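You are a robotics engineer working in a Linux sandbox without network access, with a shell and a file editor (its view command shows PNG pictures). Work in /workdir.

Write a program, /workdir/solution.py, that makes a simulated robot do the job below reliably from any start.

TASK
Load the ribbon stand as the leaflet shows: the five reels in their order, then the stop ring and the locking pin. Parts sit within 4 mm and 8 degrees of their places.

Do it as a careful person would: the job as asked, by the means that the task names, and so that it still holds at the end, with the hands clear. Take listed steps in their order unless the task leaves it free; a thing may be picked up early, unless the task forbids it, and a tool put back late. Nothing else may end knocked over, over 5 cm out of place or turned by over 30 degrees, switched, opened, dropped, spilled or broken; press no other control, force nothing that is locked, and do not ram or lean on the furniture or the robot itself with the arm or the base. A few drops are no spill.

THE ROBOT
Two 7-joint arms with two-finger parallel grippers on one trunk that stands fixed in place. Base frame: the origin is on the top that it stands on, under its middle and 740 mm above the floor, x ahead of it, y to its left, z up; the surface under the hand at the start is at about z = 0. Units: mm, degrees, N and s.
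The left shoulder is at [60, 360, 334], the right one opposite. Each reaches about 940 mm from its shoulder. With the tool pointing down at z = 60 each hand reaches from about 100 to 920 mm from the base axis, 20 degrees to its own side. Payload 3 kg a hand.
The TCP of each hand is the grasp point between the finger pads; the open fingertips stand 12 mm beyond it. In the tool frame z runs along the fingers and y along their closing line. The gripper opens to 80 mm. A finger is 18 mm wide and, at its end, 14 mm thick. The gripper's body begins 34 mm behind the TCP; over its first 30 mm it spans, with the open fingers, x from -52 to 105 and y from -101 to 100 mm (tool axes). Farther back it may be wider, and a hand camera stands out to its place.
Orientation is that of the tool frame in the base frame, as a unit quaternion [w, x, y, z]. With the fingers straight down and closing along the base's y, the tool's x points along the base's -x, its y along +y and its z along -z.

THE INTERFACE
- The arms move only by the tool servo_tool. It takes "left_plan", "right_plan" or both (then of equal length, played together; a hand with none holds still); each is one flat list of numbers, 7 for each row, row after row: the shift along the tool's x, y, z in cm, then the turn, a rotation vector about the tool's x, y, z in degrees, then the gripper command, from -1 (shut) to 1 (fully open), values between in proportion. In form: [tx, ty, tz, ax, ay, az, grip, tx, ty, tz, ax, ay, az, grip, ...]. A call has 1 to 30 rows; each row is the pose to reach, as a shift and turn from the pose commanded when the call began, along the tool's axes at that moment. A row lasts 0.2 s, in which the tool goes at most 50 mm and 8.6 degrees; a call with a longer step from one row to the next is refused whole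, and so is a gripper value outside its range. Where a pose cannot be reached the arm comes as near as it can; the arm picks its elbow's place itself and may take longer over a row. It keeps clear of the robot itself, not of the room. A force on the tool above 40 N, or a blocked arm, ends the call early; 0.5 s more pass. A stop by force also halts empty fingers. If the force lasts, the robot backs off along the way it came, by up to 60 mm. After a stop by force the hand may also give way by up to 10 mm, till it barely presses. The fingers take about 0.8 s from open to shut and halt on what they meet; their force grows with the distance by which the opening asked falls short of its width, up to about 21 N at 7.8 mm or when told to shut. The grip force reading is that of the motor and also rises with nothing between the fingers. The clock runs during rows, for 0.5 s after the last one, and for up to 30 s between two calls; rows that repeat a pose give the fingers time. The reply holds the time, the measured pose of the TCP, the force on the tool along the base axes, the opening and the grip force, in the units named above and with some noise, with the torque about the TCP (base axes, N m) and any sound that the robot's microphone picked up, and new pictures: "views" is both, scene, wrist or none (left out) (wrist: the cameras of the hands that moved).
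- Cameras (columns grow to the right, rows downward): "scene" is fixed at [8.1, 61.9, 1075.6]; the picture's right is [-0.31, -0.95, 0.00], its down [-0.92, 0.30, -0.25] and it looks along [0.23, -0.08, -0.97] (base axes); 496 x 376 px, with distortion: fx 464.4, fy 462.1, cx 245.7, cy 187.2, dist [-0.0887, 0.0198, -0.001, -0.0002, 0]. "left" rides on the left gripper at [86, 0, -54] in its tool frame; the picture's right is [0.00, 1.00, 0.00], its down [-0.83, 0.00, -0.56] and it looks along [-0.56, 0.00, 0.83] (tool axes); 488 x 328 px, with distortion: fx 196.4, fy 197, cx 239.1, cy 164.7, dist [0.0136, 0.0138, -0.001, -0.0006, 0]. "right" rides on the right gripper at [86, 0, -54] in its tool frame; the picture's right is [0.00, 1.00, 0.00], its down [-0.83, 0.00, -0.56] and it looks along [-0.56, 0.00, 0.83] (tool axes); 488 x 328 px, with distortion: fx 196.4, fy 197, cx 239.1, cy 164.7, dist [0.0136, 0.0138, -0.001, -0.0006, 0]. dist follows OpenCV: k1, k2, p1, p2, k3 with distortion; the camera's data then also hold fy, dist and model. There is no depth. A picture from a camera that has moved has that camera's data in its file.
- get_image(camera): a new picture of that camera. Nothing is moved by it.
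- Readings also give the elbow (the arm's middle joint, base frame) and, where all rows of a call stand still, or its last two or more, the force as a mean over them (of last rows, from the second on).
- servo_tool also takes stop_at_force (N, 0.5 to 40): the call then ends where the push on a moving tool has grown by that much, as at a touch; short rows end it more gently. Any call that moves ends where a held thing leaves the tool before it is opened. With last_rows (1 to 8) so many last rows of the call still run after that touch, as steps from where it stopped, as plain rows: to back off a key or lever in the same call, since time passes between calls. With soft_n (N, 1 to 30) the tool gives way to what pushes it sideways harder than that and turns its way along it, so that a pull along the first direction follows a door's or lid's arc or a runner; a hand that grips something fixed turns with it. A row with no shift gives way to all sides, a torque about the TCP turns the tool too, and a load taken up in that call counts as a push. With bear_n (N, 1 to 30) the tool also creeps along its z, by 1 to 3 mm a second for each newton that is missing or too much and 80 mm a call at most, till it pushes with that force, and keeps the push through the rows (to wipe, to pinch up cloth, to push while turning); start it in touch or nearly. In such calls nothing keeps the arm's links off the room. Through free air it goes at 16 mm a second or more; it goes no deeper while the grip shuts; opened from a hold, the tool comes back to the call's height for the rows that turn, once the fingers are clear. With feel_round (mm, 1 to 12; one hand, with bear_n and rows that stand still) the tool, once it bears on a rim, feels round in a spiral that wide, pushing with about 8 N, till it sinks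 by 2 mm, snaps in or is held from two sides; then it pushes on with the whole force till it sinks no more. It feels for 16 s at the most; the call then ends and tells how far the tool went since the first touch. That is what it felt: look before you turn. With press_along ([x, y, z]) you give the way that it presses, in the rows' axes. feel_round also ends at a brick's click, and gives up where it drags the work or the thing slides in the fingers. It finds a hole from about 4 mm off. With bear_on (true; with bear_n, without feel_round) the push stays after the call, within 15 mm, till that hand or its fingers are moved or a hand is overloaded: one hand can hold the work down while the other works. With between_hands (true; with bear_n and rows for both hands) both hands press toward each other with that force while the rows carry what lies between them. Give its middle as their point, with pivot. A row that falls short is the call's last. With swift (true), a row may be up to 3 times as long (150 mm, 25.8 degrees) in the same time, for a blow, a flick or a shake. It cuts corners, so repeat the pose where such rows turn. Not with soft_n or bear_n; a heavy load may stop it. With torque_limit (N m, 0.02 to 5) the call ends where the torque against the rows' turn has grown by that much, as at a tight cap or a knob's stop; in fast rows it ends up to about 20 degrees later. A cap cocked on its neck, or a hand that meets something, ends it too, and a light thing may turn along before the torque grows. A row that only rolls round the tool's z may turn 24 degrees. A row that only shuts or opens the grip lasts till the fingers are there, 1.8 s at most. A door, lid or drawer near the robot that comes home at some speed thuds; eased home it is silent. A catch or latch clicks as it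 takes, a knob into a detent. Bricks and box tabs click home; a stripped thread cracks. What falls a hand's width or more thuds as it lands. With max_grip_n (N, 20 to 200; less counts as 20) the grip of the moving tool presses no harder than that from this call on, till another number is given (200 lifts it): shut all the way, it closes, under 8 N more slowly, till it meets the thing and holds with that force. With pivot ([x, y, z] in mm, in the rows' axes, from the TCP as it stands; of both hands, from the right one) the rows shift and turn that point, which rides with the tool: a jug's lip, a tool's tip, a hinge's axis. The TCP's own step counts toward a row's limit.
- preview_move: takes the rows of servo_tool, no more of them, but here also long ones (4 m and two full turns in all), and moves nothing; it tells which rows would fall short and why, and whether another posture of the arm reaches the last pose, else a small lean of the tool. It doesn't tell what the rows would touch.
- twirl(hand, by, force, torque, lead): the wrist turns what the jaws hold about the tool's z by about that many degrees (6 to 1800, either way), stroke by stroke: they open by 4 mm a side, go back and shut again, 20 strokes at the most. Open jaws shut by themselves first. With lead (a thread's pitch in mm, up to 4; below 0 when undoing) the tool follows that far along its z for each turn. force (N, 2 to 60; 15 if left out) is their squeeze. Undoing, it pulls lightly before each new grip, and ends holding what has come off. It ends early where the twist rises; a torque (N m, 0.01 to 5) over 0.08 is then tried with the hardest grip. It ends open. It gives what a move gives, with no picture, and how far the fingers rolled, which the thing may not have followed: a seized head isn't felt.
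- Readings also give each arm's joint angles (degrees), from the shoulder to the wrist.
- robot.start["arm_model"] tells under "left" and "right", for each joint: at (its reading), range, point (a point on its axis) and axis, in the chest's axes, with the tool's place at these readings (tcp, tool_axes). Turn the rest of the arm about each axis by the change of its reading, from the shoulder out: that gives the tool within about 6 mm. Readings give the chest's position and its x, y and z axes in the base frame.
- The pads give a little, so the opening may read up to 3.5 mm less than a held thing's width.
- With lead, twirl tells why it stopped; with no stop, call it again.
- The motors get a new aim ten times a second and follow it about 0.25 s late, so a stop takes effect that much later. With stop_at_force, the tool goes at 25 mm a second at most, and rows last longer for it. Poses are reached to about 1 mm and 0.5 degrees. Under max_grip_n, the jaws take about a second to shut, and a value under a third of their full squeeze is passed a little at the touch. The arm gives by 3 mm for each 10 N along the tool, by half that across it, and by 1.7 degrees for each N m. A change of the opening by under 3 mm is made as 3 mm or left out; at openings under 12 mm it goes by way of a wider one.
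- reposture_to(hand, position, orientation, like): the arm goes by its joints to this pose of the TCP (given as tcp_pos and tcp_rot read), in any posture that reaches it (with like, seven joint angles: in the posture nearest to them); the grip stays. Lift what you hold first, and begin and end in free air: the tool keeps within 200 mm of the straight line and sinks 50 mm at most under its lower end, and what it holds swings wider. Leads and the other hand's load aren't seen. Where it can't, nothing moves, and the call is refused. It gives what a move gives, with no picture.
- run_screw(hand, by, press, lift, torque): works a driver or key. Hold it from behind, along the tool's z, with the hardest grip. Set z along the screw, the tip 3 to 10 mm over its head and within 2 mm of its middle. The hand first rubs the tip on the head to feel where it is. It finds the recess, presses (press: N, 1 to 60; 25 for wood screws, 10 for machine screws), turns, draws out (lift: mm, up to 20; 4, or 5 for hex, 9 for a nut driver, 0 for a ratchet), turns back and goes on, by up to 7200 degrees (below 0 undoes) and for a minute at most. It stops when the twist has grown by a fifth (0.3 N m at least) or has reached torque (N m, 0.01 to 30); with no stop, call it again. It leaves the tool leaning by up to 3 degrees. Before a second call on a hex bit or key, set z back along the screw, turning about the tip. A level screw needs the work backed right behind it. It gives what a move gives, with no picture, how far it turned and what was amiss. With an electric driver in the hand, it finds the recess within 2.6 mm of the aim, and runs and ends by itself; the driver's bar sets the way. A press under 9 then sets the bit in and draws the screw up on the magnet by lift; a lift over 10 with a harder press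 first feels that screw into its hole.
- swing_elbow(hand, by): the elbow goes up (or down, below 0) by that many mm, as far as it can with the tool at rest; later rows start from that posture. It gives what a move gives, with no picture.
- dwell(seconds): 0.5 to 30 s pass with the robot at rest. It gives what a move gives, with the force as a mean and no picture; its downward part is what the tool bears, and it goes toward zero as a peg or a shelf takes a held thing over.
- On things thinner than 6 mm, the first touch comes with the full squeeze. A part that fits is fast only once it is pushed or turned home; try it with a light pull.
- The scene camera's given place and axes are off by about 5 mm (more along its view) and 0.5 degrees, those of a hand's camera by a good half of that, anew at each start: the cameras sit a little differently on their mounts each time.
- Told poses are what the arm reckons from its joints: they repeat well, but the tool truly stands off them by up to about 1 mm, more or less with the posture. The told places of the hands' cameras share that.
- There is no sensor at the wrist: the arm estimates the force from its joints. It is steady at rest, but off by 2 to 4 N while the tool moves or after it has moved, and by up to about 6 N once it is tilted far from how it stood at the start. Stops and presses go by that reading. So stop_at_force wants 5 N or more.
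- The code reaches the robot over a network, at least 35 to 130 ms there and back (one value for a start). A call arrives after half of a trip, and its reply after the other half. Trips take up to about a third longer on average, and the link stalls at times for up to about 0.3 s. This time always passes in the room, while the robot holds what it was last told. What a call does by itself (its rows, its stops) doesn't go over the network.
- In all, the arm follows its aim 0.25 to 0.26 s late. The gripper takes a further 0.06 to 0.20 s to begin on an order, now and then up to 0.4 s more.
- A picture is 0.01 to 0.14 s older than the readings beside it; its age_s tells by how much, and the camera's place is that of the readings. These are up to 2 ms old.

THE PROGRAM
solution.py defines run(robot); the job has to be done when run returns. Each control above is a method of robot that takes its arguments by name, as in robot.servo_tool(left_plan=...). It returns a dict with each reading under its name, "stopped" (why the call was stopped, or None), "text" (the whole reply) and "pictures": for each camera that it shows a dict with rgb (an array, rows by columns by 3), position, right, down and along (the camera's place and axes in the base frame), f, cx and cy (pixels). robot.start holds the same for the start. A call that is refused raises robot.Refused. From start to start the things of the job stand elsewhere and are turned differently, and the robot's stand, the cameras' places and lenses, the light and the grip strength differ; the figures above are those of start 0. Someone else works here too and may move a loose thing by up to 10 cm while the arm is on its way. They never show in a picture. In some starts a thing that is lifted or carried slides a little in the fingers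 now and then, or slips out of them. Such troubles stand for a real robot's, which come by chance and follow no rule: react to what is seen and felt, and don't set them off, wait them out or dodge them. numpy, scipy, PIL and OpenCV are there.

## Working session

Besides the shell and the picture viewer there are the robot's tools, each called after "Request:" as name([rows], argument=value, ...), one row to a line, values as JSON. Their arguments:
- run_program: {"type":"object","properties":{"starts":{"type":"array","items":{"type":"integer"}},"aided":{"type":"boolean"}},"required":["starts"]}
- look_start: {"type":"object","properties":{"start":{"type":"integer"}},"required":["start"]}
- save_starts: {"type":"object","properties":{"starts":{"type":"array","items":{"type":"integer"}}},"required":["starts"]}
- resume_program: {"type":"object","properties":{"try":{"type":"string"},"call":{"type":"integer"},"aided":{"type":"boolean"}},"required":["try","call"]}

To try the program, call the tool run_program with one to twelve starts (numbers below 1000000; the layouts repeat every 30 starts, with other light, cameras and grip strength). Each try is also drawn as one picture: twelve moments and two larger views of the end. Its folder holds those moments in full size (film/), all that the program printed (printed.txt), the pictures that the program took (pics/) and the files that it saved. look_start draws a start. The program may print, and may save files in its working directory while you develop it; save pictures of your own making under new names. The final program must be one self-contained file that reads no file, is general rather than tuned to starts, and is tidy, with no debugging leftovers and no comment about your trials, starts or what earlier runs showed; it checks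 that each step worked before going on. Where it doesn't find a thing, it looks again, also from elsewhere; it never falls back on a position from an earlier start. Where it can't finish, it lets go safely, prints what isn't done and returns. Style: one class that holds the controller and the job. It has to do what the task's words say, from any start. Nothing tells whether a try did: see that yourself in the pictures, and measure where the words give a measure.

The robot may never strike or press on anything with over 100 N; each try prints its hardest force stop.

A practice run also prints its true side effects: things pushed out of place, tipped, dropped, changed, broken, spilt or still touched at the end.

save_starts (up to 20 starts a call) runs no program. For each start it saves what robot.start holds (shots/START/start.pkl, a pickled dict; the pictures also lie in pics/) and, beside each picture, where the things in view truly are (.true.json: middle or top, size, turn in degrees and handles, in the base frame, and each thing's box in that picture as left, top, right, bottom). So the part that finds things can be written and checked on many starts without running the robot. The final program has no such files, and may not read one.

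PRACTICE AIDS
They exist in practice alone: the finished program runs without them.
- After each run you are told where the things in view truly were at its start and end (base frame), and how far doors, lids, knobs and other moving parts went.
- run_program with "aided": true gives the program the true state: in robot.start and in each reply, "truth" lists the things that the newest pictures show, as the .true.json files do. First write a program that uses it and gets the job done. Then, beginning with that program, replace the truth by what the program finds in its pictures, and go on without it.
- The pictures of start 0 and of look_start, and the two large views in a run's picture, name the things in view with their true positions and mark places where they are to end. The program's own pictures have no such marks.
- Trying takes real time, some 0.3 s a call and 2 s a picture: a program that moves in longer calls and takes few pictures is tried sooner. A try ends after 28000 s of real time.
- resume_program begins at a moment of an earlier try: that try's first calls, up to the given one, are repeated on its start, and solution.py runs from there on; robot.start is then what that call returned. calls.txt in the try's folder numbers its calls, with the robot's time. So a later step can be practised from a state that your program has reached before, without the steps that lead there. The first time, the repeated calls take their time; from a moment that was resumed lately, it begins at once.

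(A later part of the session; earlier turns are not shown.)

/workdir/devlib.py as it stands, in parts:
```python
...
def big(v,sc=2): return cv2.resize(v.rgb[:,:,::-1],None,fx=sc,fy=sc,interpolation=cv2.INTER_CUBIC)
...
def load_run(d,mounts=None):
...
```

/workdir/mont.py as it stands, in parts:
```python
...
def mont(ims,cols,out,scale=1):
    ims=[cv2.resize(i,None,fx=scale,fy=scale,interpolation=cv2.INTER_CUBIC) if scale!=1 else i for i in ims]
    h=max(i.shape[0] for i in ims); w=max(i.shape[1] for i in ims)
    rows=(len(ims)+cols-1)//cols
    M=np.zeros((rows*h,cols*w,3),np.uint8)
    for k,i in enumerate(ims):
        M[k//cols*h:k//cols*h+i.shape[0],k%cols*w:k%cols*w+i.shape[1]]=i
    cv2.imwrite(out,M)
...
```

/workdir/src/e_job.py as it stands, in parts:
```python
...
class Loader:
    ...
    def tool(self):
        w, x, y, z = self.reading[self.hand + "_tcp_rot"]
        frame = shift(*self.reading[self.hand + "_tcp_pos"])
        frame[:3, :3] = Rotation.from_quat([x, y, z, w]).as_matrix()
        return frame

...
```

```bash
cd /workdir; cat src/f_job.py src/x2.py src/truth.py src/spy.py devlib.py
```

```text
    # ------------------------------------------------------------ looking

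    def look(self):
        picture = self.robot.get_image(camera=self.hand)["pictures"][self.hand]
        return make_view(picture, self.tool(), self.width(), self.mounts[self.hand])

    def hiding(self, item, view):
        """The solids that may hide a thing in a view."""
        solids = self.solids(item)
        if self.load and self.load.part is not item:
            solids += placed(view.tool @ self.load.frame, self.load.part.solids)
        return solids

    def put_stand(self, pose):
        """Note where the stand is; what hangs on its rod goes with it."""
        for part in self.parts:
            if part.on_rod:
                part.pose = pose @ inv(self.stand.pose) @ part.pose
        self.stand.pose = pose

    def track_stand(self, views):
        pose = self.search(self.stand, views)
        pose = shift(*pose[:2, 3]) @ turn("z", heading(pose))
        pose, share, _ = fit_edges(self.stand, pose, views, self.hiding(self.stand, views[-1]), (3, 3, 1, 0.3, 0.3, 2))
        self.put_stand(pose)

    def track(self, part, views):
        pose = self.search(part, views)
        part.pose, share, _ = fit_edges(part, pose, views, self.hiding(part, views[-1]), (3, 3, 3, 0.001, 4, 4))

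    def track_load(self, view):
        part = self.load.part
        pose = self.search(part, [view])
        frame = inv(view.tool) @ pose
        across = (np.degrees(np.arctan2(frame[1, 2], frame[1, 1])) + 90) % 180 - 90
        pose = pose @ turn("x", across)
        pose, share, _ = fit_edges(part, pose, [view], self.hiding(part, view), (3, 3, 3, 0.001, 4, 4))
        self.load.frame = inv(view.tool) @ pose

    def look_at(self, point, hands, yaws, height, tilt=15):
        """A view of a point from the easiest of the yaws; None if no arm can take one."""
        best = (np.inf, None, None)
        for hand, yaw in itertools.product(hands, yaws):
            tool = shift(*point[:2], height) @ turn("z", yaw) @ turn("y", -tilt) @ DOWN
            if self.swept([tool], hand_balls(80), self.room()) > 15:
                best = min(best, (*self.posture_for(hand, [tool]), hand), key=lambda option: option[0])
        if best[0] < np.inf:
            self.travel(best[2], best[1])
            return self.look()
        return None

    def calibrate(self, hand):
        """Find how a camera sits on its mount, from views of the stand from several sides."""
        views = [self.look_at(self.stand.pose[:3, 3], [hand], np.add(yaw, (0, 20, -20)), height, tilt)
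                 for yaw, height, tilt in ((80, 200, 0), (180, 220, 20), (280, 200, 0))]
        views = [view for view in views if view]
        pose, share, self.mounts[hand] = fit_edges(self.stand, self.search(self.stand, views), views, self.solids(self.stand),
                                                   (5, 5, 0.5, 0.1, 0.1, 3), (6, 4, 3, 2, 1.5, 1.2), (2.5,) * 3 + (0.3,) * 3)
        self.put_stand(pose)

    # ------------------------------------------------------------ handling

    def pick(self, part, plan):
        """Take a part and lift it; returns False if it turns out to lie elsewhere."""
        grasp, expected = inv(part.pose) @ plan.grip.tool, part.pose
        frame = inv(part.pose) @ plan.grip.frame
        self.travel(plan.hand, plan.joints)
        self.set_fingers(min(80.0, plan.opening))
        views = []
        for stage in (1, 2, 2):
            views.append(self.look())
            self.track(part, views)
            change = step_between(expected, part.pose)
            opening, tool = self.make_room(part, part.pose @ grasp, plan.grip.span)
            if tool is None or opening < plan.opening - 0.1 or norm(change[:3]) > 15 or norm(change[4:]) > 10:
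                self.move(raised(self.tool(), HOVER))
                return False
            self.move(self.approach(tool)[stage], within=(3, 0.7)[stage - 1], touch=(None, TOUCH + 2)[stage - 1])
        self.set_fingers(0.0)
        if abs(self.width() - plan.grip.span + 1) > 4:
            raise RuntimeError(f"the fingers did not close on the {part.name}")
        self.load = Record(part=part, frame=inv(self.tool()) @ part.pose @ frame, width=self.width())
        self.move(shift(z=25) @ self.tool(), touch=15)
        self.move(raised(self.tool(), HOVER))
        return True

    def release(self):
        """Let go of the load where it is and draw the hand up."""
        part, width = self.load.part, self.load.width
        part.pose, self.load = self.tool() @ self.load.frame, None
        self.set_fingers(min(80.0, width + 10))
        self.move(raised(self.tool(), HOVER))

    def set_down(self, spots):
        plan = self.plan_set_down(self.hand, self.load.part, self.load.frame, spots)
        if plan.cost == np.inf:
            raise RuntimeError(f"there is no spot for the {self.load.part.name}")
        self.travel(self.hand, plan.joints)
        self.move(shift(z=20) @ plan.tool)
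        self.glide(plan.tool, TOUCH)
        self.release()

    def line_up(self, plan):
        """Bring the load to the start of its way in, by sight; returns the tool's pose at the end of that way."""
        part, views = self.load.part, []
        self.travel(self.hand, plan.joints)
        for within in (1.0, 0.25):
            views.append(self.look())
            self.track_load(views[-1])
            self.track_stand(views)
            _, entry, end, _ = self.mounting(part, self.load.frame, plan.roll, plan.depth)
            self.move(entry, within, touch=TOUCH + 2)
        return end

    def thread(self, plan):
        end = self.line_up(plan)
        part = self.load.part
        way = self.seat(part)[:3, 0]
        start = self.tool()
        for d in (10, 18, 22, 26, 30, 40, 50, 80, 110, 140, 170):
            if d < (end[:3, 3] - start[:3, 3]) @ way - 5:
                st = self.glide(shift(*way * d) @ start, 8)
                print('   in', d, st, (np.array(self.reading[self.hand + "_ft_force"]) @ self.seat(part)[:3, :3]).round(1), step_between(self.tool(), shift(*way * d) @ start).round(1))
        st = self.glide(shift(*way * 3) @ end, TOUCH)
        print('   end', st, (np.array(self.reading[self.hand + "_ft_force"]) @ self.seat(part)[:3, :3]).round(1), step_between(self.tool(), end).round(1))
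        self.look()
        self.release()
        part.on_rod = True

    def insert_pin(self, plan):
        end = self.line_up(plan)
        self.move(shift(z=self.depth(self.pin) + 2) @ end, 0.2, TOUCH)
        self.look()
        st = self.glide(shift(z=-3) @ end, TOUCH)
        print('   end', st, self.reading[self.hand + "_ft_force"], (self.tool() - end)[:3, 3].round(1))
        self.look()
        if (self.tool() - end)[2, 3] > 4:
            way = self.tool()[2, :3] * -1
            self.servo([np.zeros(6)] * 2, bear_n=8, feel_round=3, press_along=way.tolist())
            print(self.reading["text"], (self.tool() - end)[:3, 3].round(1))
            self.look()
        self.release()
        self.pin.on_rod = True
        self.look()

    def fetch(self, part):
        plan = self.plan_fetch(part)
        if plan.cost > 10:
            spots = self.good_spots(part)
            shift_plan = self.plan_shift(part, spots) if spots else plan
            if shift_plan.cost < np.inf:
                if self.pick(part, shift_plan):
                    self.set_down(spots)
                return
        if plan.cost == np.inf:
            raise RuntimeError(f"no grip can bring the {part.name} to the stand")
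        if self.pick(part, plan):
            plan = self.plan_mount(self.hand, part, self.load.frame)
            (self.insert_pin if part is self.pin else self.thread)(plan)

def _search(L,item,views):
    t=L.robot.truth[true_name(item)]; P=true_pose(t)
    ref=views[-1].tool@L.load.frame if L.load and L.load.part is item else item.pose
    if L.load and L.load.part is item: return ref
    if item is L.stand or ref is None: return P
    a=P[:3,0]*(1 if item is L.pin or P[:3,0]@ref[:3,0]>0 else -1)
    Q=shift(*P[:3,3]); Q[:3,:3]=Rotation.align_vectors([a],[ref[:3,0]])[0].as_matrix()@ref[:3,:3]
    return Q
Loader.search=_search
_fit=fit_edges
def fit_edges(item,pose,views,*a,**k):
    r=_fit(item,pose,views,*a,**k); print('  fit',item.name,len(views),step_between(pose,r[0]).round(1),round(r[1],2),step_between(np.eye(4),r[2]).round(2) if len(a)>3 else ''); return r
def body(robot):
    L=Loader(robot)
    for h in HANDS:
        L.hand=h; L.move(raised(L.tool(),400))
    for h in HANDS:
        L.hand=h; L.travel(h,PARKED)
    for h,y in (('left',380),('left',130),('right',-400),('right',-130)):
        L.travel(h,L.posture_for(h,[shift(330,y,380)@turn('z',180)@turn('y',-28)@DOWN])[1]); L.look()
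    for it in [L.stand,L.leaflet]+L.parts: it.pose=true_pose(robot.truth[true_name(it)])
    for t in robot.boards: b=parts_board(); b.pose=true_pose(t); L.boards.append(b)
    L.bounds=[box((L.leaflet.pose[0,3]+206,-2000,0),(2000,2000,2000)),box((-2000,540,0),(2000,2000,2000))]
    L.calibrate('right'); L.calibrate('left')
    for p in L.parts:
        for k in range(4):
            print('==',p.name,len(robot.calls))
            L.fetch(p)
            if p.on_rod: break
        print('   stand',robot.truth['ribbon stand']['centre'],robot.truth['ribbon stand']['yaw'],'held',L.hand)
    L.travel(L.hand,PARKED)
run=spied(body)
def true_pose(t):
    n=t['name']; c=t['centre']
    if n=='ribbon stand': return shift(c[0],c[1],c[2]-59)@turn('z',t['yaw'])
    if n=='parts board': return shift(c[0],c[1],0)@turn('z',t['yaw']+90)
    if n=='stand leaflet': return shift(c[0],c[1],0)@turn('z',t['yaw']+90)@shift(-96)
    P=shift(*c)@turn('z',t['yaw']+90)@turn('y',90-t['tilt'])
    return P@shift(-(PIN_TIP-23)) if n=='locking pin' else P
def true_name(item): return {'stand':'ribbon stand','leaflet':'stand leaflet','board':'parts board'}.get(item.name,item.name.replace(' reel',' ribbon reel'))


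import pickle, time, traceback
class Spy:
    def __init__(s,robot):
        s.r=robot; s.start=robot.start; s.Refused=robot.Refused; s.calls=[]; s.truth={}; s.boards=[]; s.note(robot.start)
    def note(s,rep):
        for t in rep.get('truth') or []:
            if t['name']=='parts board':
                s.boards=[b for b in s.boards if norm(np.subtract(b['centre'],t['centre']))>120]+[t]
            else: s.truth[t['name']]=t
    def __getattr__(s,name):
        f=getattr(s.r,name)
        def g(**kw):
            try: rep=f(**kw)
            except s.Refused as e:
                s.calls.append((name,kw,str(e))); print('REFUSED',name,e); raise
            s.calls.append((name,kw,rep)); s.note(rep)
            if rep.get('stopped'): print('  [%d] stopped:'%len(s.calls),rep['stopped'][:200])
            elif 'out of reach' in rep.get('text',''): print('  [%d] text:'%len(s.calls),[l for l in rep['text'].splitlines() if 'out of reach' in l])
            return rep
        return g
    def save(s): pickle.dump((s.start,s.calls),open('calls.pkl','wb'))
def spied(body):
    def run(robot):
        spy=Spy(robot); t=time.time(); c=time.process_time()
        try: body(spy)
        except Exception: print(traceback.format_exc())
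        spy.save(); print('real %.0f cpu %.0f calls %d pics %d'%(time.time()-t,time.process_time()-c,len(spy.calls),sum(c[0]=='get_image' for c in spy.calls)))
    return run
import pickle,json,time,sys,glob
def source(files='a_space b_shapes c_vision d_arm e_job f_job'.split()):
    import os
    return ''.join(open(f'/workdir/src/{f}.py').read() for f in files if os.path.exists(f'/workdir/src/{f}.py'))
open('/workdir/built.py','w').write(source())
from built import *
from mont import mont
exec(open('/workdir/src/truth.py').read())
def view_of(pic,tool=np.eye(4),opening=80,mount=np.eye(4)):
    v=make_view(pic,tool,opening,mount); v.rgb=pic['rgb']; return v
def grid_rays(v,sc=2):
    H,W=v.image.shape[:2]; uv=np.stack(np.meshgrid((np.arange(W*sc)+.5)/sc-.5,(np.arange(H*sc)+.5)/sc-.5),-1)
    K=np.array([[v.focal[0],0,v.centre[0]],[0,v.focal[1],v.centre[1]],[0,0,1]])
    p=cv2.undistortPoints(uv.reshape(-1,1,2),K,np.array(v.dist)).reshape(uv.shape)
    return np.dstack([p,np.ones(p.shape[:2])])@v.eye[:3,:3].T
def big(v,sc=2): return cv2.resize(v.rgb[:,:,::-1],None,fx=sc,fy=sc,interpolation=cv2.INTER_CUBIC)
def overlay(v,solids,sc=2,im=None,col=(255,0,255)):
    im=big(v,sc) if im is None else im; R=grid_rays(v,sc)
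    for s in solids:
        m=np.isfinite(first_hit([s],v.eye[:3,3],R)).astype(np.uint8); im[(m-cv2.erode(m,np.ones((3,3))))>0]=col
    return im
def load_run(d,mounts=None):
    st,C=pickle.load(open(glob.glob(f'/workdir/runs/{d:03d}_*/calls.pkl')[0],'rb')); last=st; V=[]
    for i,(n,k,r) in enumerate(C):
        if isinstance(r,str): continue
        if n=='get_image':
            h=k['camera']
            if h=='scene': continue
            w,x,y,z=last[h+'_tcp_rot']; T=shift(*last[h+'_tcp_pos']); T[:3,:3]=Rotation.from_quat([x,y,z,w]).as_matrix()
            v=view_of(r['pictures'][h],T,last[h+'_gripper_width'],nudge((mounts or {}).get(h,np.zeros(6)))); v.hand=h; v.call=i+1; v.width=last[h+'_gripper_width']; v.pic=r['pictures'][h]
            v.truth={t['name']:t for t in r.get('truth') or []}; v.boards=[t for t in r.get('truth') or [] if t['name']=='parts board']; V.append(v)
        elif 'time' in r: last=r
    return V
def show(v,item,pose,others=[],sc=4,half=60,im=None):
    pts,uv,n,ln=outline(item,pose,v,others); im=big(v,sc) if im is None else im
    for p in uv: cv2.circle(im,tuple(np.round(((p+.5)*sc-.5)*16).astype(int)),16,(255,0,255),-1,cv2.LINE_AA,4)
    if not half: return im
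    c=np.clip(uv.mean(0) if len(uv) else v.centre,half,np.array(v.image.shape[1::-1])-half).astype(int)
    return im[(c[1]-half)*sc:(c[1]+half)*sc,(c[0]-half)*sc:(c[0]+half)*sc]
```

```bash
cd /workdir; ls runs runs/012*; cat runs/012*/printed.txt | head -250; cat mont.py; ls shots/1 shots/1/pics; cat shots/1/pics/000_scene.true.json | head -80
```

```text
runs:
003_start1
004_start2
005_start25
006_start0
007_start1
008_start27
009_start27
010_start1
011_start1
012_start1

runs/012_start1:
calls.pkl
calls.txt
film
film.png
pics
printed.txt
solution.py
  fit stand 3 [-0.2  0.3  0.4 -0.1  0.1 -1. ] 0.92 [ 2.09  0.76 -1.86  0.27  0.27  0.82]
  fit stand 3 [-0.5 -0.3  0.2 -0.1  0.1 -0.4] 0.97 [ 1.57 -0.3  -2.36  0.1  -0.07  0.16]
== red reel 29
  fit red reel 1 [ 0.2 -0.7  1.9 -0.  -0.2 -0. ] 0.95 
  fit red reel 2 [ 0.2 -0.4  1.9  0.  -0.  -0.1] 0.93 
  fit red reel 3 [ 0.3 -0.3  1.8  0.  -0.   0. ] 0.91 
  fit red reel 1 [ 0.5 -0.6  0.2  0.   0.3  0.1] 0.96 
  fit stand 1 [-1.6  0.4  0.3 -0.   0.  -0.5] 1.0 
  fit red reel 1 [-0.   0.  -0.4  0.  -0.2 -0. ] 0.95 
  fit stand 2 [-1.1  0.2  1.  -0.   0.  -0.6] 0.89 
   in 10 False [-1.3  0.4 -2.3] [ 0.3  0.4  0.1 -0.  -0.   0. ]
   in 18 False [-1.1 -0.6 -0.5] [-0.  -0.7 -0.  -0.  -0.   0. ]
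   in 22 False [-1.7 -1.1 -1. ] [-0.1  0.4  0.1 -0.  -0.   0. ]
   in 26 False [-0.8 -0.3 -1.2] [-0.2  0.2  0.7 -0.  -0.   0. ]
   in 30 False [-1.4 -0.1  0.8] [ 0.6 -0.5  0.  -0.  -0.   0. ]
   in 40 False [-1.3 -0.2  3.1] [-0.2 -0.   0.1 -0.  -0.   0. ]
   in 50 False [-1.5 -0.8  2.9] [ 0.2  0.1  0.1 -0.   0.2  0.1]
   in 80 False [-1.2 -0.6  2.6] [-0.2 -0.2  0.1 -0.   0.2  0.1]
   in 110 False [-1.2  0.5  3.1] [ 0.1  0.3  0.3 -0.3 -0.1  0.2]
   in 140 False [-2.2  1.   3.9] [-0.4 -0.1  0.4  0.3 -0.2 -0.2]
   in 170 False [-1.3  2.5  2.8] [ 0.4 -0.1  0.4 -0.1  0.2 -0.3]
  [62] stopped: stopped in row 2 (left hand): the force on the tool changed by as much as was asked; the commanded pose now lies on the row's line, as far along as the tool got
   end True [-1.9  1.7  3.5] [ 0.9  0.2  0.2  0.  -0.1 -0.1]
   stand [279.0, -90.0, 59.0] -42.0 held left
== gold reel 65
  fit gold reel 1 [-1.4 -0.1  2.3 -0.   0.7  0.2] 0.85 
  fit gold reel 2 [-1.3 -0.3  1.7  0.   0.6  0.1] 0.85 
  fit gold reel 3 [-1.3 -0.1  2.2  0.   0.1 -0. ] 0.86 
  fit gold reel 1 [-0.7 -0.5  0.   0.   0.3 -0. ] 0.97 
  fit stand 1 [-0.2  0.3  0.6 -0.1  0.   0.4] 1.0 
  fit gold reel 1 [ 0.7 -0.1  0.   0.  -0.2 -0. ] 0.97 
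  fit stand 2 [-0.5  0.5  0.7 -0.1  0.2  0.4] 0.94 
   in 10 False [-0.9 -0.1 -0.7] [-0.1  1.   0.8  0.1  0.1  0. ]
   in 18 False [-0.8  1.8 -0.6] [ 0.5 -0.6  0.1  0.   0.   0. ]
   in 22 False [-0.9  0.7  0.7] [ 0.  -0.1 -0.5  0.   0.   0. ]
   in 26 False [-1.9  0.8  2.8] [ 0.3 -0.   1.4  0.   0.   0. ]
   in 30 False [-1.9  0.5  4.8] [0.4 0.1 1.3 0.  0.  0. ]
   in 40 False [-6.3 -0.8  8.7] [ 1.1 -0.1  1.6 -0.   0.3  0. ]
  [91] stopped: stopped in row 2 (left hand): the force on the tool changed by as much as was asked; the commanded pose now lies on the row's line, as far along as the tool got
   in 50 True [0.5 0.7 2.6] [11.2  0.2  3.8 -0.1  0.2  0. ]
   in 80 False [-1.7  3.1  2.5] [ 0.2 -0.   1.1  0.   0.1  0.2]
   in 110 False [-1.7  2.7  5.3] [-0.1 -0.   1.1  0.   0.1  0.2]
   in 140 False [-3.   2.1  8.7] [ 0.3 -0.   0.8 -0.1  0.  -0.2]
  [95] stopped: stopped in row 3 (left hand): the force on the tool changed by as much as was asked; the commanded pose now lies on the row's line, as far along as the tool got
   end True [-2.3  1.1  1.3] [ 0.5 -0.2  1.   0.1  0.1 -0.1]
   stand [279.0, -90.0, 59.0] -42.0 held left
== green reel 98
  fit green reel 1 [-2.1 -0.4  2.4 -0.   0.2 -0.1] 0.86 
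  fit green reel 2 [-1.5 -0.3  0.4 -0.   0.4 -0.1] 0.86 
  fit green reel 3 [-2.   0.   1.7  0.  -0.1 -0.3] 0.85 
  fit green reel 1 [ 0.2 -0.4 -0.4 -0.  -0.1  0.2] 0.96 
  fit stand 1 [-1.2  0.   0.4 -0.1  0.1  0.5] 1.0 
  fit green reel 1 [-0.3  0.3 -0.2 -0.  -0.1  0. ] 0.94 
  fit stand 2 [-0.9  0.3  0.9 -0.1  0.2  0.4] 0.88 
   in 10 False [-0.9  0.5  0.8] [-0.5 -0.2 -0.2 -0.1  0.1 -0. ]
   in 18 False [-0.6 -0.2  2.4] [-0.1 -0.  -0.4 -0.1  0.1 -0. ]
   in 22 False [-0.3  0.3  0.8] [ 0.4 -0.1  0.2 -0.1  0.1 -0. ]
   in 26 False [-0.3  0.5  1.3] [-0.6 -0.4  0.4 -0.1  0.1 -0. ]
   in 30 False [-1.9 -1.   3.3] [ 0.7 -0.5  0.5  0.1 -0.3  0. ]
   in 40 False [-1.3 -2.6  4.3] [ 0.8 -0.5  0.5  0.2 -0.2  0.1]
   in 50 False [-0.6 -2.6  5.3] [ 0.2 -0.4  0.4 -0.1  0.3 -0. ]
   in 80 False [-3.6 -4.1  4.3] [-0.2 -0.4  0.4  0.3 -0.1  0.3]
   in 110 False [-4.6 -5.5  5.3] [ 0.7 -0.4  0.4 -0.2  0.3 -0. ]
  [128] stopped: stopped in row 5 (left hand): the force on the tool changed by as much as was asked; the commanded pose now lies on the row's line, as far along as the tool got
   end True [-3.4  1.6  0.7] [0.7 0.7 0.2 0.  0.1 0.2]
   stand [279.0, -90.0, 59.0] -42.0 held left
== pink reel 131
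  fit pink reel 1 [-1.5 -0.3  2.  -0.   0.7  0.4] 0.85 
  fit pink reel 2 [-1.3 -0.3  0.   0.   0.7  0. ] 0.86 
  fit pink reel 3 [-1.7 -0.   1.8  0.  -0.  -0.2] 0.84 
  fit pink reel 1 [-0.5 -1.2  0.   0.  -0.3 -0.5] 0.97 
  fit stand 1 [-1.   0.5  0.4 -0.   0.1  0.4] 1.0 
  fit pink reel 1 [-0.2  0.1  0.   0.   0.1  0. ] 0.97 
  fit stand 2 [-0.9  0.4  1.1 -0.1  0.1  0.5] 0.95 
   in 10 False [-0.7  0.7 -0. ] [-0.  -0.2 -0.  -0.   0.   0. ]
   in 18 False [-2.   1.3  0.7] [-0.5  0.1 -0.  -0.   0.   0. ]
   in 22 False [-1.6  1.   1.1] [-0.4  0.3 -0.1 -0.   0.   0. ]
   in 26 False [-0.4 -0.1  1.6] [ 0.2 -0.5  0.9 -0.   0.   0. ]
   in 30 False [-0.8  0.3  3.4] [ 0.5 -0.1  0.3 -0.   0.   0. ]
   in 40 False [-1.2 -0.1  2.4] [ 0.  0.  0. -0.  0.  0.]
   in 50 False [-2.5  0.7  2.8] [ 0.4 -0.2  0.2 -0.   0.   0. ]
   in 80 False [-3.7 -1.   4.4] [-0.4  0.1  0.1 -0.  -0.   0.1]
  [160] stopped: stopped in row 5 (left hand): the force on the tool changed by as much as was asked; the commanded pose now lies on the row's line, as far along as the tool got
   end True [ 1.1 -1.7  5.9] [ 7.2  0.3  1.8 -0.2 -0.   0.3]
   stand [279.0, -90.0, 59.0] -42.0 held left
== blue reel 163
  fit blue reel 1 [ 0.9 -0.5  2.8 -0.   0.3  0.1] 0.93 
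  fit blue reel 2 [ 0.4 -0.   0.9  0.  -0.2 -0.1] 0.87 
  fit blue reel 3 [ 0.8 -0.1  1.5  0.   0.  -0.1] 0.86 
  fit blue reel 1 [-0.2  0.2  0.1 -0.   0.   0. ] 0.96 
  fit stand 1 [-0.7 -0.   0.6 -0.1  0.2  0.3] 1.0 
  fit blue reel 1 [ 0.9 -0.7 -0.2 -0.  -0.1  0.1] 0.94 
  fit stand 2 [-0.9  0.5  0.7 -0.1  0.3  0.4] 0.79 
   in 10 False [-1.6  1.3 -0.7] [-0.3  0.3  0.4  0.   0.  -0. ]
   in 18 False [-1.1  1.3 -1.9] [-0.   0.4  0.5  0.   0.  -0. ]
   in 22 False [ 0.2  0.8 -1.8] [-0.6 -0.4 -0.4  0.   0.  -0. ]
   in 26 False [-1.4  0.9 -1.1] [ 0.8  0.2  0.6  0.   0.  -0. ]
   in 30 False [-1.2  0.5  1.2] [-0.1  0.2  0.4  0.   0.  -0. ]
   in 40 False [-1.8  1.7  3. ] [ 0.5 -0.   0.5  0.   0.  -0. ]
   in 50 False [-2.2  0.4  6. ] [ 0.2  0.3  0.3 -0.   0.   0.1]
  [192] stopped: stopped in row 8 (left hand): the force on the tool changed by as much as was asked; the commanded pose now lies on the row's line, as far along as the tool got
   end True [-0.4  0.6  1.4] [ 0.2 -0.4  0.4 -0.2  0.2 -0.1]
   stand [279.0, -90.0, 59.0] -42.0 held left
== stop ring 195
  fit stop ring 1 [-0.7 -0.  -1.3  0.   2.  -0.4] 0.92 
  fit stop ring 2 [0.  0.4 1.  0.  2.2 0.2] 0.81 
  fit stop ring 3 [ 0.5  0.4  2.  -0.   3.   0.2] 0.73 
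  fit stop ring 1 [-2.   0.1 -0.6 -0.  -3.  -0.1] 0.8 
  fit stand 1 [-1.   2.1  1.1  0.3  0.2  0. ] 0.99 
  fit stop ring 1 [-0.1  0.   0.  -0.  -0.5  0.3] 0.68 
  fit stand 2 [-1.   1.7  1.3  0.1  0.2  0.1] 0.77 
   in 10 False [-0.5  0.7 -0.9] [-0.6  0.3  0.  -0.   0.   0. ]
   in 18 False [ 0.6 -0.2 -0.4] [ 0.3 -0.4  0.2 -0.   0.   0. ]
   in 22 False [-3.7  1.3  0.9] [ 0.4  0.7 -0.1 -0.   0.   0. ]
   in 26 False [-2.7  3.8  4.2] [-0.   0.8  0.4 -0.  -0.1  0.1]
   in 30 False [-4.1  7.3  5.4] [ 0.5  0.5  0.2 -0.1  0.3  0.1]
  [224] stopped: stopped in row 3 (right hand): the force on the tool changed by as much as was asked; the commanded pose now lies on the row's line, as far along as the tool got
   in 40 True [-0.8  3.9  3.9] [ 5.3  0.9  0.   0.1  0.3 -0. ]
  [225] stopped: stopped in row 2 (right hand): the force on the tool changed by as much as was asked; the commanded pose now lies on the row's line, as far along as the tool got
   in 50 True [0.2 3.4 4. ] [14.5  1.  -0.9 -0.1  0.3 -0. ]
  [226] stopped: stopped in row 2 (right hand): the force on the tool changed by as much as was asked; the commanded pose now lies on the row's line, as far along as the tool got
   end True [1.4 4.7 4.6] [21.4  0.7 -1.9 -0.2  0.   0.2]
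   stand [279.0, -90.0, 59.0] -42.0 held right
== locking pin 229
  fit locking pin 1 [-0.8  1.2  0.1 -0.  -0.3  0.8] 0.35 
  fit locking pin 2 [ 0.2  0.8  1.4  0.  -1.5 -1.2] 0.29 
== locking pin 238
  fit locking pin 1 [-0.5 -1.4  0.6  0.  -0.3 -0.1] 0.3 
  fit locking pin 2 [-0.2 -0.3  2.4 -0.  -1.2  0.5] 0.26 
  fit locking pin 3 [ 0.5 -0.5  0.8 -0.   0.7 -0.1] 0.26 
Traceback (most recent call last):
  File "solution.py", line 944, in run
    try: body(spy)
         ~~~~^^^^^
  File "solution.py", line 975, in body
    L.fetch(p)
    ~~~~~~~^^^
  File "solution.py", line 906, in fetch
    if self.pick(part, plan):
       ~~~~~~~~~^^^^^^^^^^^^
  File "solution.py", line 830, in pick
    raise RuntimeError(f"the fingers did not close on the {part.name}")
RuntimeError: the fingers did not close on the locking pin

real 528 cpu 8 calls 247 pics 51
import sys,cv2,numpy as np
def mont(ims,cols,out,scale=1):
    ims=[cv2.resize(i,None,fx=scale,fy=scale,interpolation=cv2.INTER_CUBIC) if scale!=1 else i for i in ims]
    h=max(i.shape[0] for i in ims); w=max(i.shape[1] for i in ims)
    rows=(len(ims)+cols-1)//cols
    M=np.zeros((rows*h,cols*w,3),np.uint8)
    for k,i in enumerate(ims):
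        M[k//cols*h:k//cols*h+i.shape[0],k%cols*w:k%cols*w+i.shape[1]]=i
    cv2.imwrite(out,M)
if __name__=='__main__':
    mont([cv2.imread(f) for f in sys.argv[4:]],int(sys.argv[2]),sys.argv[1],float(sys.argv[3]))
shots/1:
pics
start.pkl

shots/1/pics:
000_left.json
000_left.png
000_left.true.json
000_right.json
000_right.png
000_right.true.json
000_scene.json
000_scene.png
000_scene.true.json
{"time_s": 0.0, "things": [{"name": "ribbon stand", "centre": [280.0, -90.0, 59.0], "size": [196.0, 104.0, 118.0], "yaw": -41.0, "tilt": 0, "foot_top_z": [0.0, 118.0], "box": [145, 180, 241, 256]}, {"name": "red ribbon reel", "centre": [438.0, -375.0, 39.0], "size": [56.0, 56.0, 26.0], "yaw": -176.0, "tilt": 90, "foot_top_z": [11.0, 67.0], "box": [302, 269, 336, 303]}, {"name": "gold ribbon reel", "centre": [315.0, 107.0, 39.0], "size": [56.0, 56.0, 20.0], "yaw": -170.0, "tilt": 90, "foot_top_z": [11.0, 67.0], "box": [175, 167, 197, 189]}, {"name": "green ribbon reel", "centre": [347.0, -292.0, 39.0], "size": [56.0, 56.0, 26.0], "yaw": -176.0, "tilt": 90, "foot_top_z": [11.0, 67.0], "box": [240, 254, 271, 285]}, {"name": "pink ribbon reel", "centre": [388.0, 211.0, 39.0], "size": [56.0, 56.0, 20.0], "yaw": -170.0, "tilt": 90, "foot_top_z": [11.0, 67.0], "box": [191, 148, 211, 167]}, {"name": "blue ribbon reel", "centre": [268.0, -387.0, 39.0], "size": [56.0, 56.0, 26.0], "yaw": -176.0, "tilt": 90, "foot_top_z": [11.0, 67.0], "box": [217, 299, 253, 336]}, {"name": "locking pin", "centre": [474.0, 230.0, 10.0], "size": [20.0, 20.0, 46.0], "yaw": 4.0, "tilt": 90, "foot_top_z": [-3.0, 24.0], "box": [222, 154, 230, 162]}, {"name": "stand leaflet", "centre": [615.0, -80.0, 133.0], "size": [420.0, 193.0, 265.0], "yaw": -90.0, "tilt": 0, "foot_top_z": [0.0, 265.0], "box": [253, 81, 411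, 262]}, {"name": "parts board", "centre": [350.0, -336.0, 8.0], "size": [210.0, 280.0, 16.0], "yaw": -86.0, "tilt": 0, "foot_top_z": [0.0, 16.0], "box": [177, 242, 362, 372]}]}
```

View /workdir/start0/pics/000_scene.png

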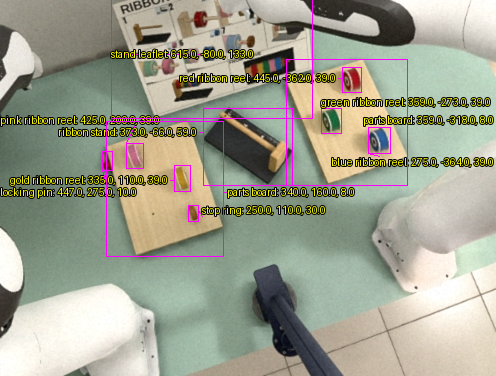

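```bash
cd /workdir; export OMP_NUM_THREADS=1 OPENBLAS_NUM_THREADS=1; cat > t2.py <<'E'
from devlib import *
V=load_run(12)
for k,v in enumerate(V): print(k,v.call,v.hand,round(v.width,1),v.tool[:3,3].round(0))
mont([big(v,1) for v in V[-12:]],3,'v/a.png')
st,C=pickle.load(open('runs/012_start1/calls.pkl','rb'))
print(C[-1][2]['text'])
E
python3 t2.py
```

```text
0 7 left 80.0 [330. 380. 380.]
1 9 left 80.0 [330. 130. 380.]
2 12 right 80.0 [ 330. -400.  380.]
3 14 right 80.0 [ 330. -130.  380.]
4 16 right 80.0 [280. -90. 200.]
5 18 right 80.0 [280. -90. 220.]
6 20 right 80.0 [280. -90. 200.]
7 25 left 80.0 [280. -89. 200.]
8 27 left 80.0 [280. -90. 220.]
9 29 left 80.0 [280. -89. 200.]
10 33 left 72.0 [ 437. -364.  175.]
11 35 left 72.0 [ 436. -364.   95.]
12 37 left 72.0 [ 438. -375.   41.]
13 44 left 54.9 [ 363. -164.  175.]
14 46 left 54.9 [ 363. -164.   96.]
15 63 left 54.9 [232. -48.  97.]
16 68 left 72.0 [317.  95. 175.]
17 70 left 72.0 [317.  94.  95.]
18 72 left 72.0 [315. 107.  41.]
19 79 left 54.9 [ 362. -163.  175.]
20 81 left 54.9 [ 362. -163.   96.]
21 96 left 54.9 [251. -65.  98.]
22 101 left 72.0 [ 347. -292.  175.]
23 103 left 72.0 [ 346. -291.   96.]
24 106 left 72.0 [ 346. -290.   40.]
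25 112 left 54.9 [ 363. -164.  175.]
26 114 left 54.9 [ 363. -165.   96.]
27 129 left 54.9 [266. -79.  98.]
28 134 left 71.8 [390. 198. 175.]
29 136 left 71.8 [390. 199.  95.]
30 138 left 71.8 [388. 211.  39.]
31 145 left 54.9 [ 362. -163.  175.]
32 147 left 54.9 [ 362. -163.   96.]
33 161 left 54.9 [289. -99.  98.]
34 167 left 72.0 [ 268. -387.  175.]
35 169 left 72.0 [ 267. -389.   97.]
36 171 left 72.0 [ 268. -387.   40.]
37 178 left 54.9 [ 363. -163.  175.]
38 180 left 54.9 [ 362. -165.   96.]
39 193 left 54.9 [ 301. -109.   97.]
40 201 right 52.1 [230.  98. 175.]
41 203 right 52.1 [230.  96.  84.]
42 205 right 52.1 [231.  98.  31.]
43 211 right 35.1 [ 362. -162.  175.]
44 214 right 35.1 [ 361. -160.   97.]
45 227 right 35.1 [ 333. -136.   97.]
46 235 left 29.8 [478. 184. 175.]
47 237 left 29.8 [476. 183.  59.]
48 241 left 29.8 [476. 187. 175.]
49 243 left 29.8 [479. 187.  61.]
50 245 left 29.8 [475. 219.  17.]
time: 318.8
left_tcp_pos: [475.3, 220.3, 16.1]
left_tcp_rot: [-0.218, 0.651, 0.697, 0.205]
left_ft_force: [0.2, -1.6, 1.0]
left_mean force: [0.36, -1.77, 0.94]
left_moment: [0.14, 0.0, 0.13]
left_gripper_width: 6.8
left_finger_force: 35.7
left_joint angles: [28.9, 29.5, -2.2, 131.6, -41.1, 46.3, -23.1]
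left_elbow: [261.1, 252.9, 567.8]
right_tcp_pos: [250.0, -360.2, 696.4]
right_tcp_rot: [0.001, -0.002, 1.0, -0.001]
right_ft_force: [-1.6, 1.1, 0.1]
right_mean force: [-1.62, 1.05, 0.17]
right_moment: [0.0, -0.25, 0.11]
right_gripper_width: 45.2
right_finger_force: 0.1
right_joint angles: [0.1, -45.1, 0.0, 100.1, -0.1, 124.9, -0.1]
right_elbow: [-105.9, -359.9, 615.8]
left joints allow a turn about the tool's z of: [190.0, -200.0]
chest position: [0.1, -0.1, 334.1]
chest axes: [[1.0, 0.0, 0.0], [0.0, 1.0, 0.0], [0.0, 0.0, 1.0]]
```

View /workdir/v/a.png

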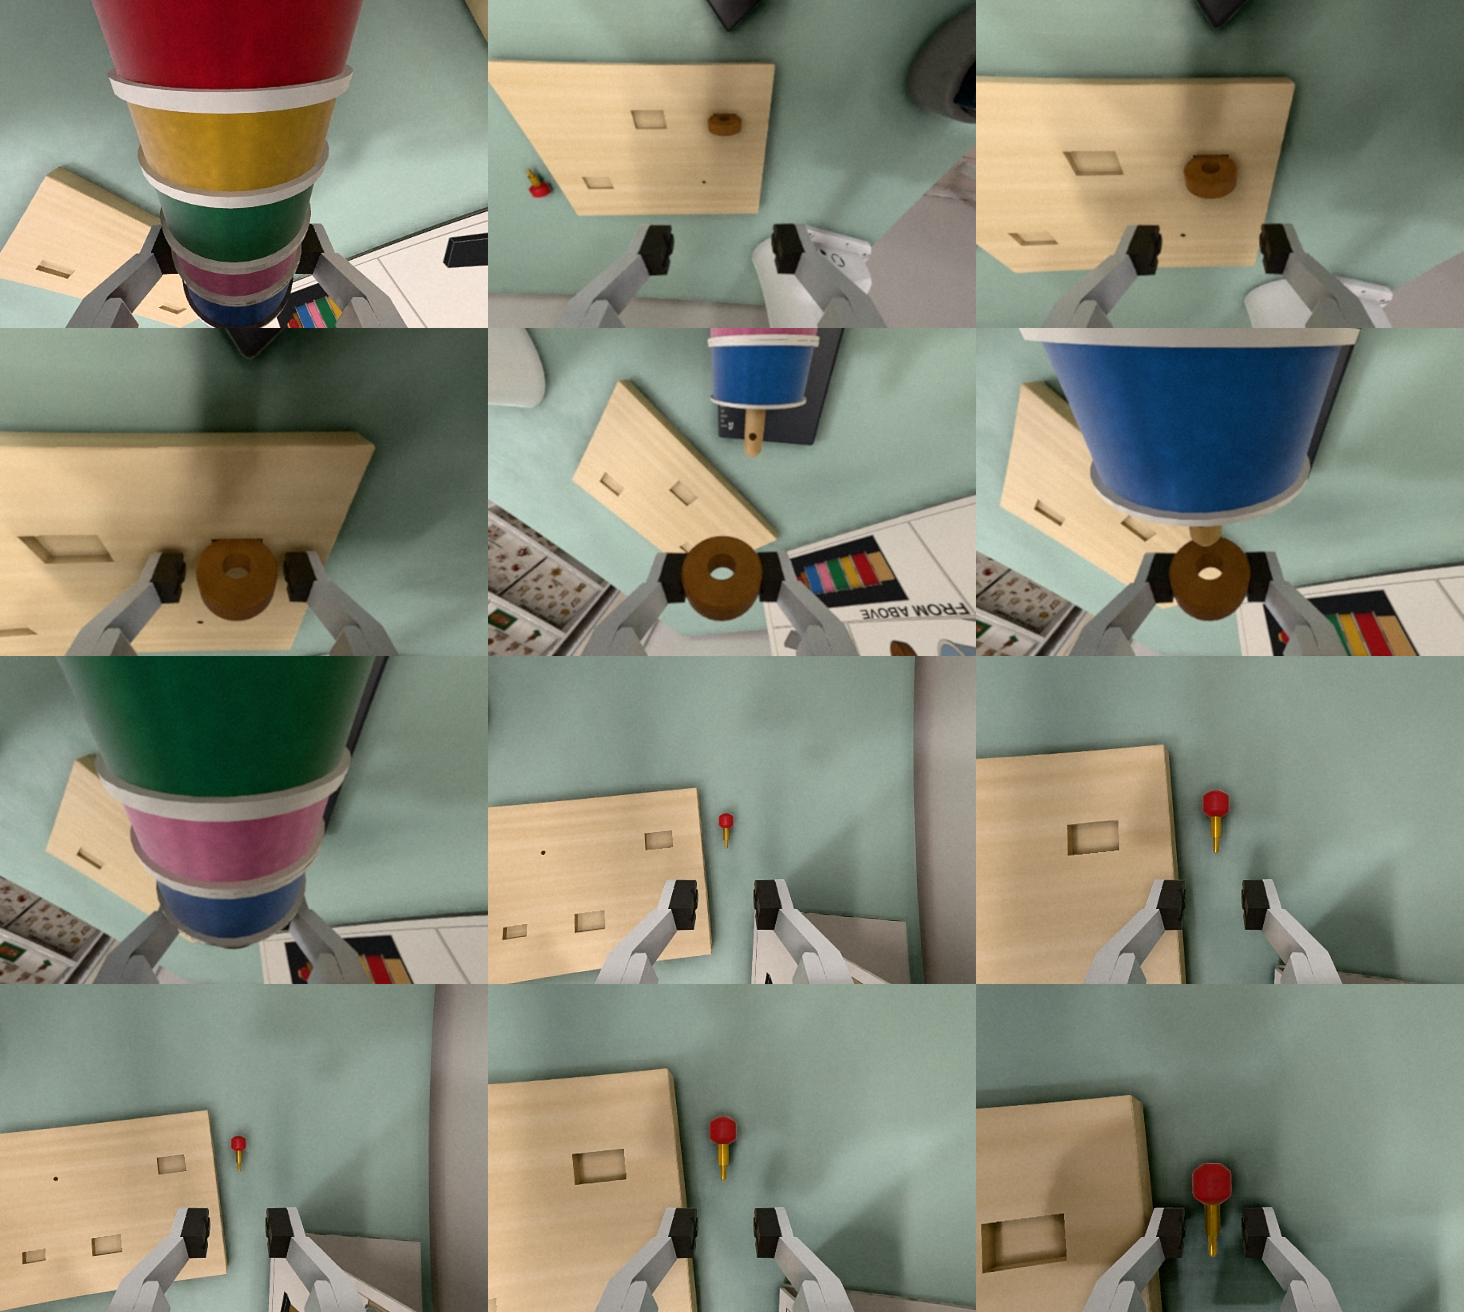

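```bash
cd /workdir; export OMP_NUM_THREADS=1 OPENBLAS_NUM_THREADS=1; cat > t2.py <<'E'
from devlib import *
V=load_run(12)
def crop(v,x,y,h=55,sc=6): return big(v,sc)[(y-h)*sc:(y+h)*sc,(x-h)*sc:(x+h)*sc]
mont([crop(V[50],236,222),crop(V[47],239,162),crop(V[40],52,182,18,18),crop(V[42],236,248)],2,'v/a.png')
print(V[50].truth['locking pin'])
E
python3 t2.py
```

```text
{'name': 'locking pin', 'centre': [474.0, 230.0, 10.0], 'size': [20.0, 20.0, 46.0], 'yaw': 4.0, 'tilt': 90, 'foot_top_z': [-3.0, 24.0]}
```

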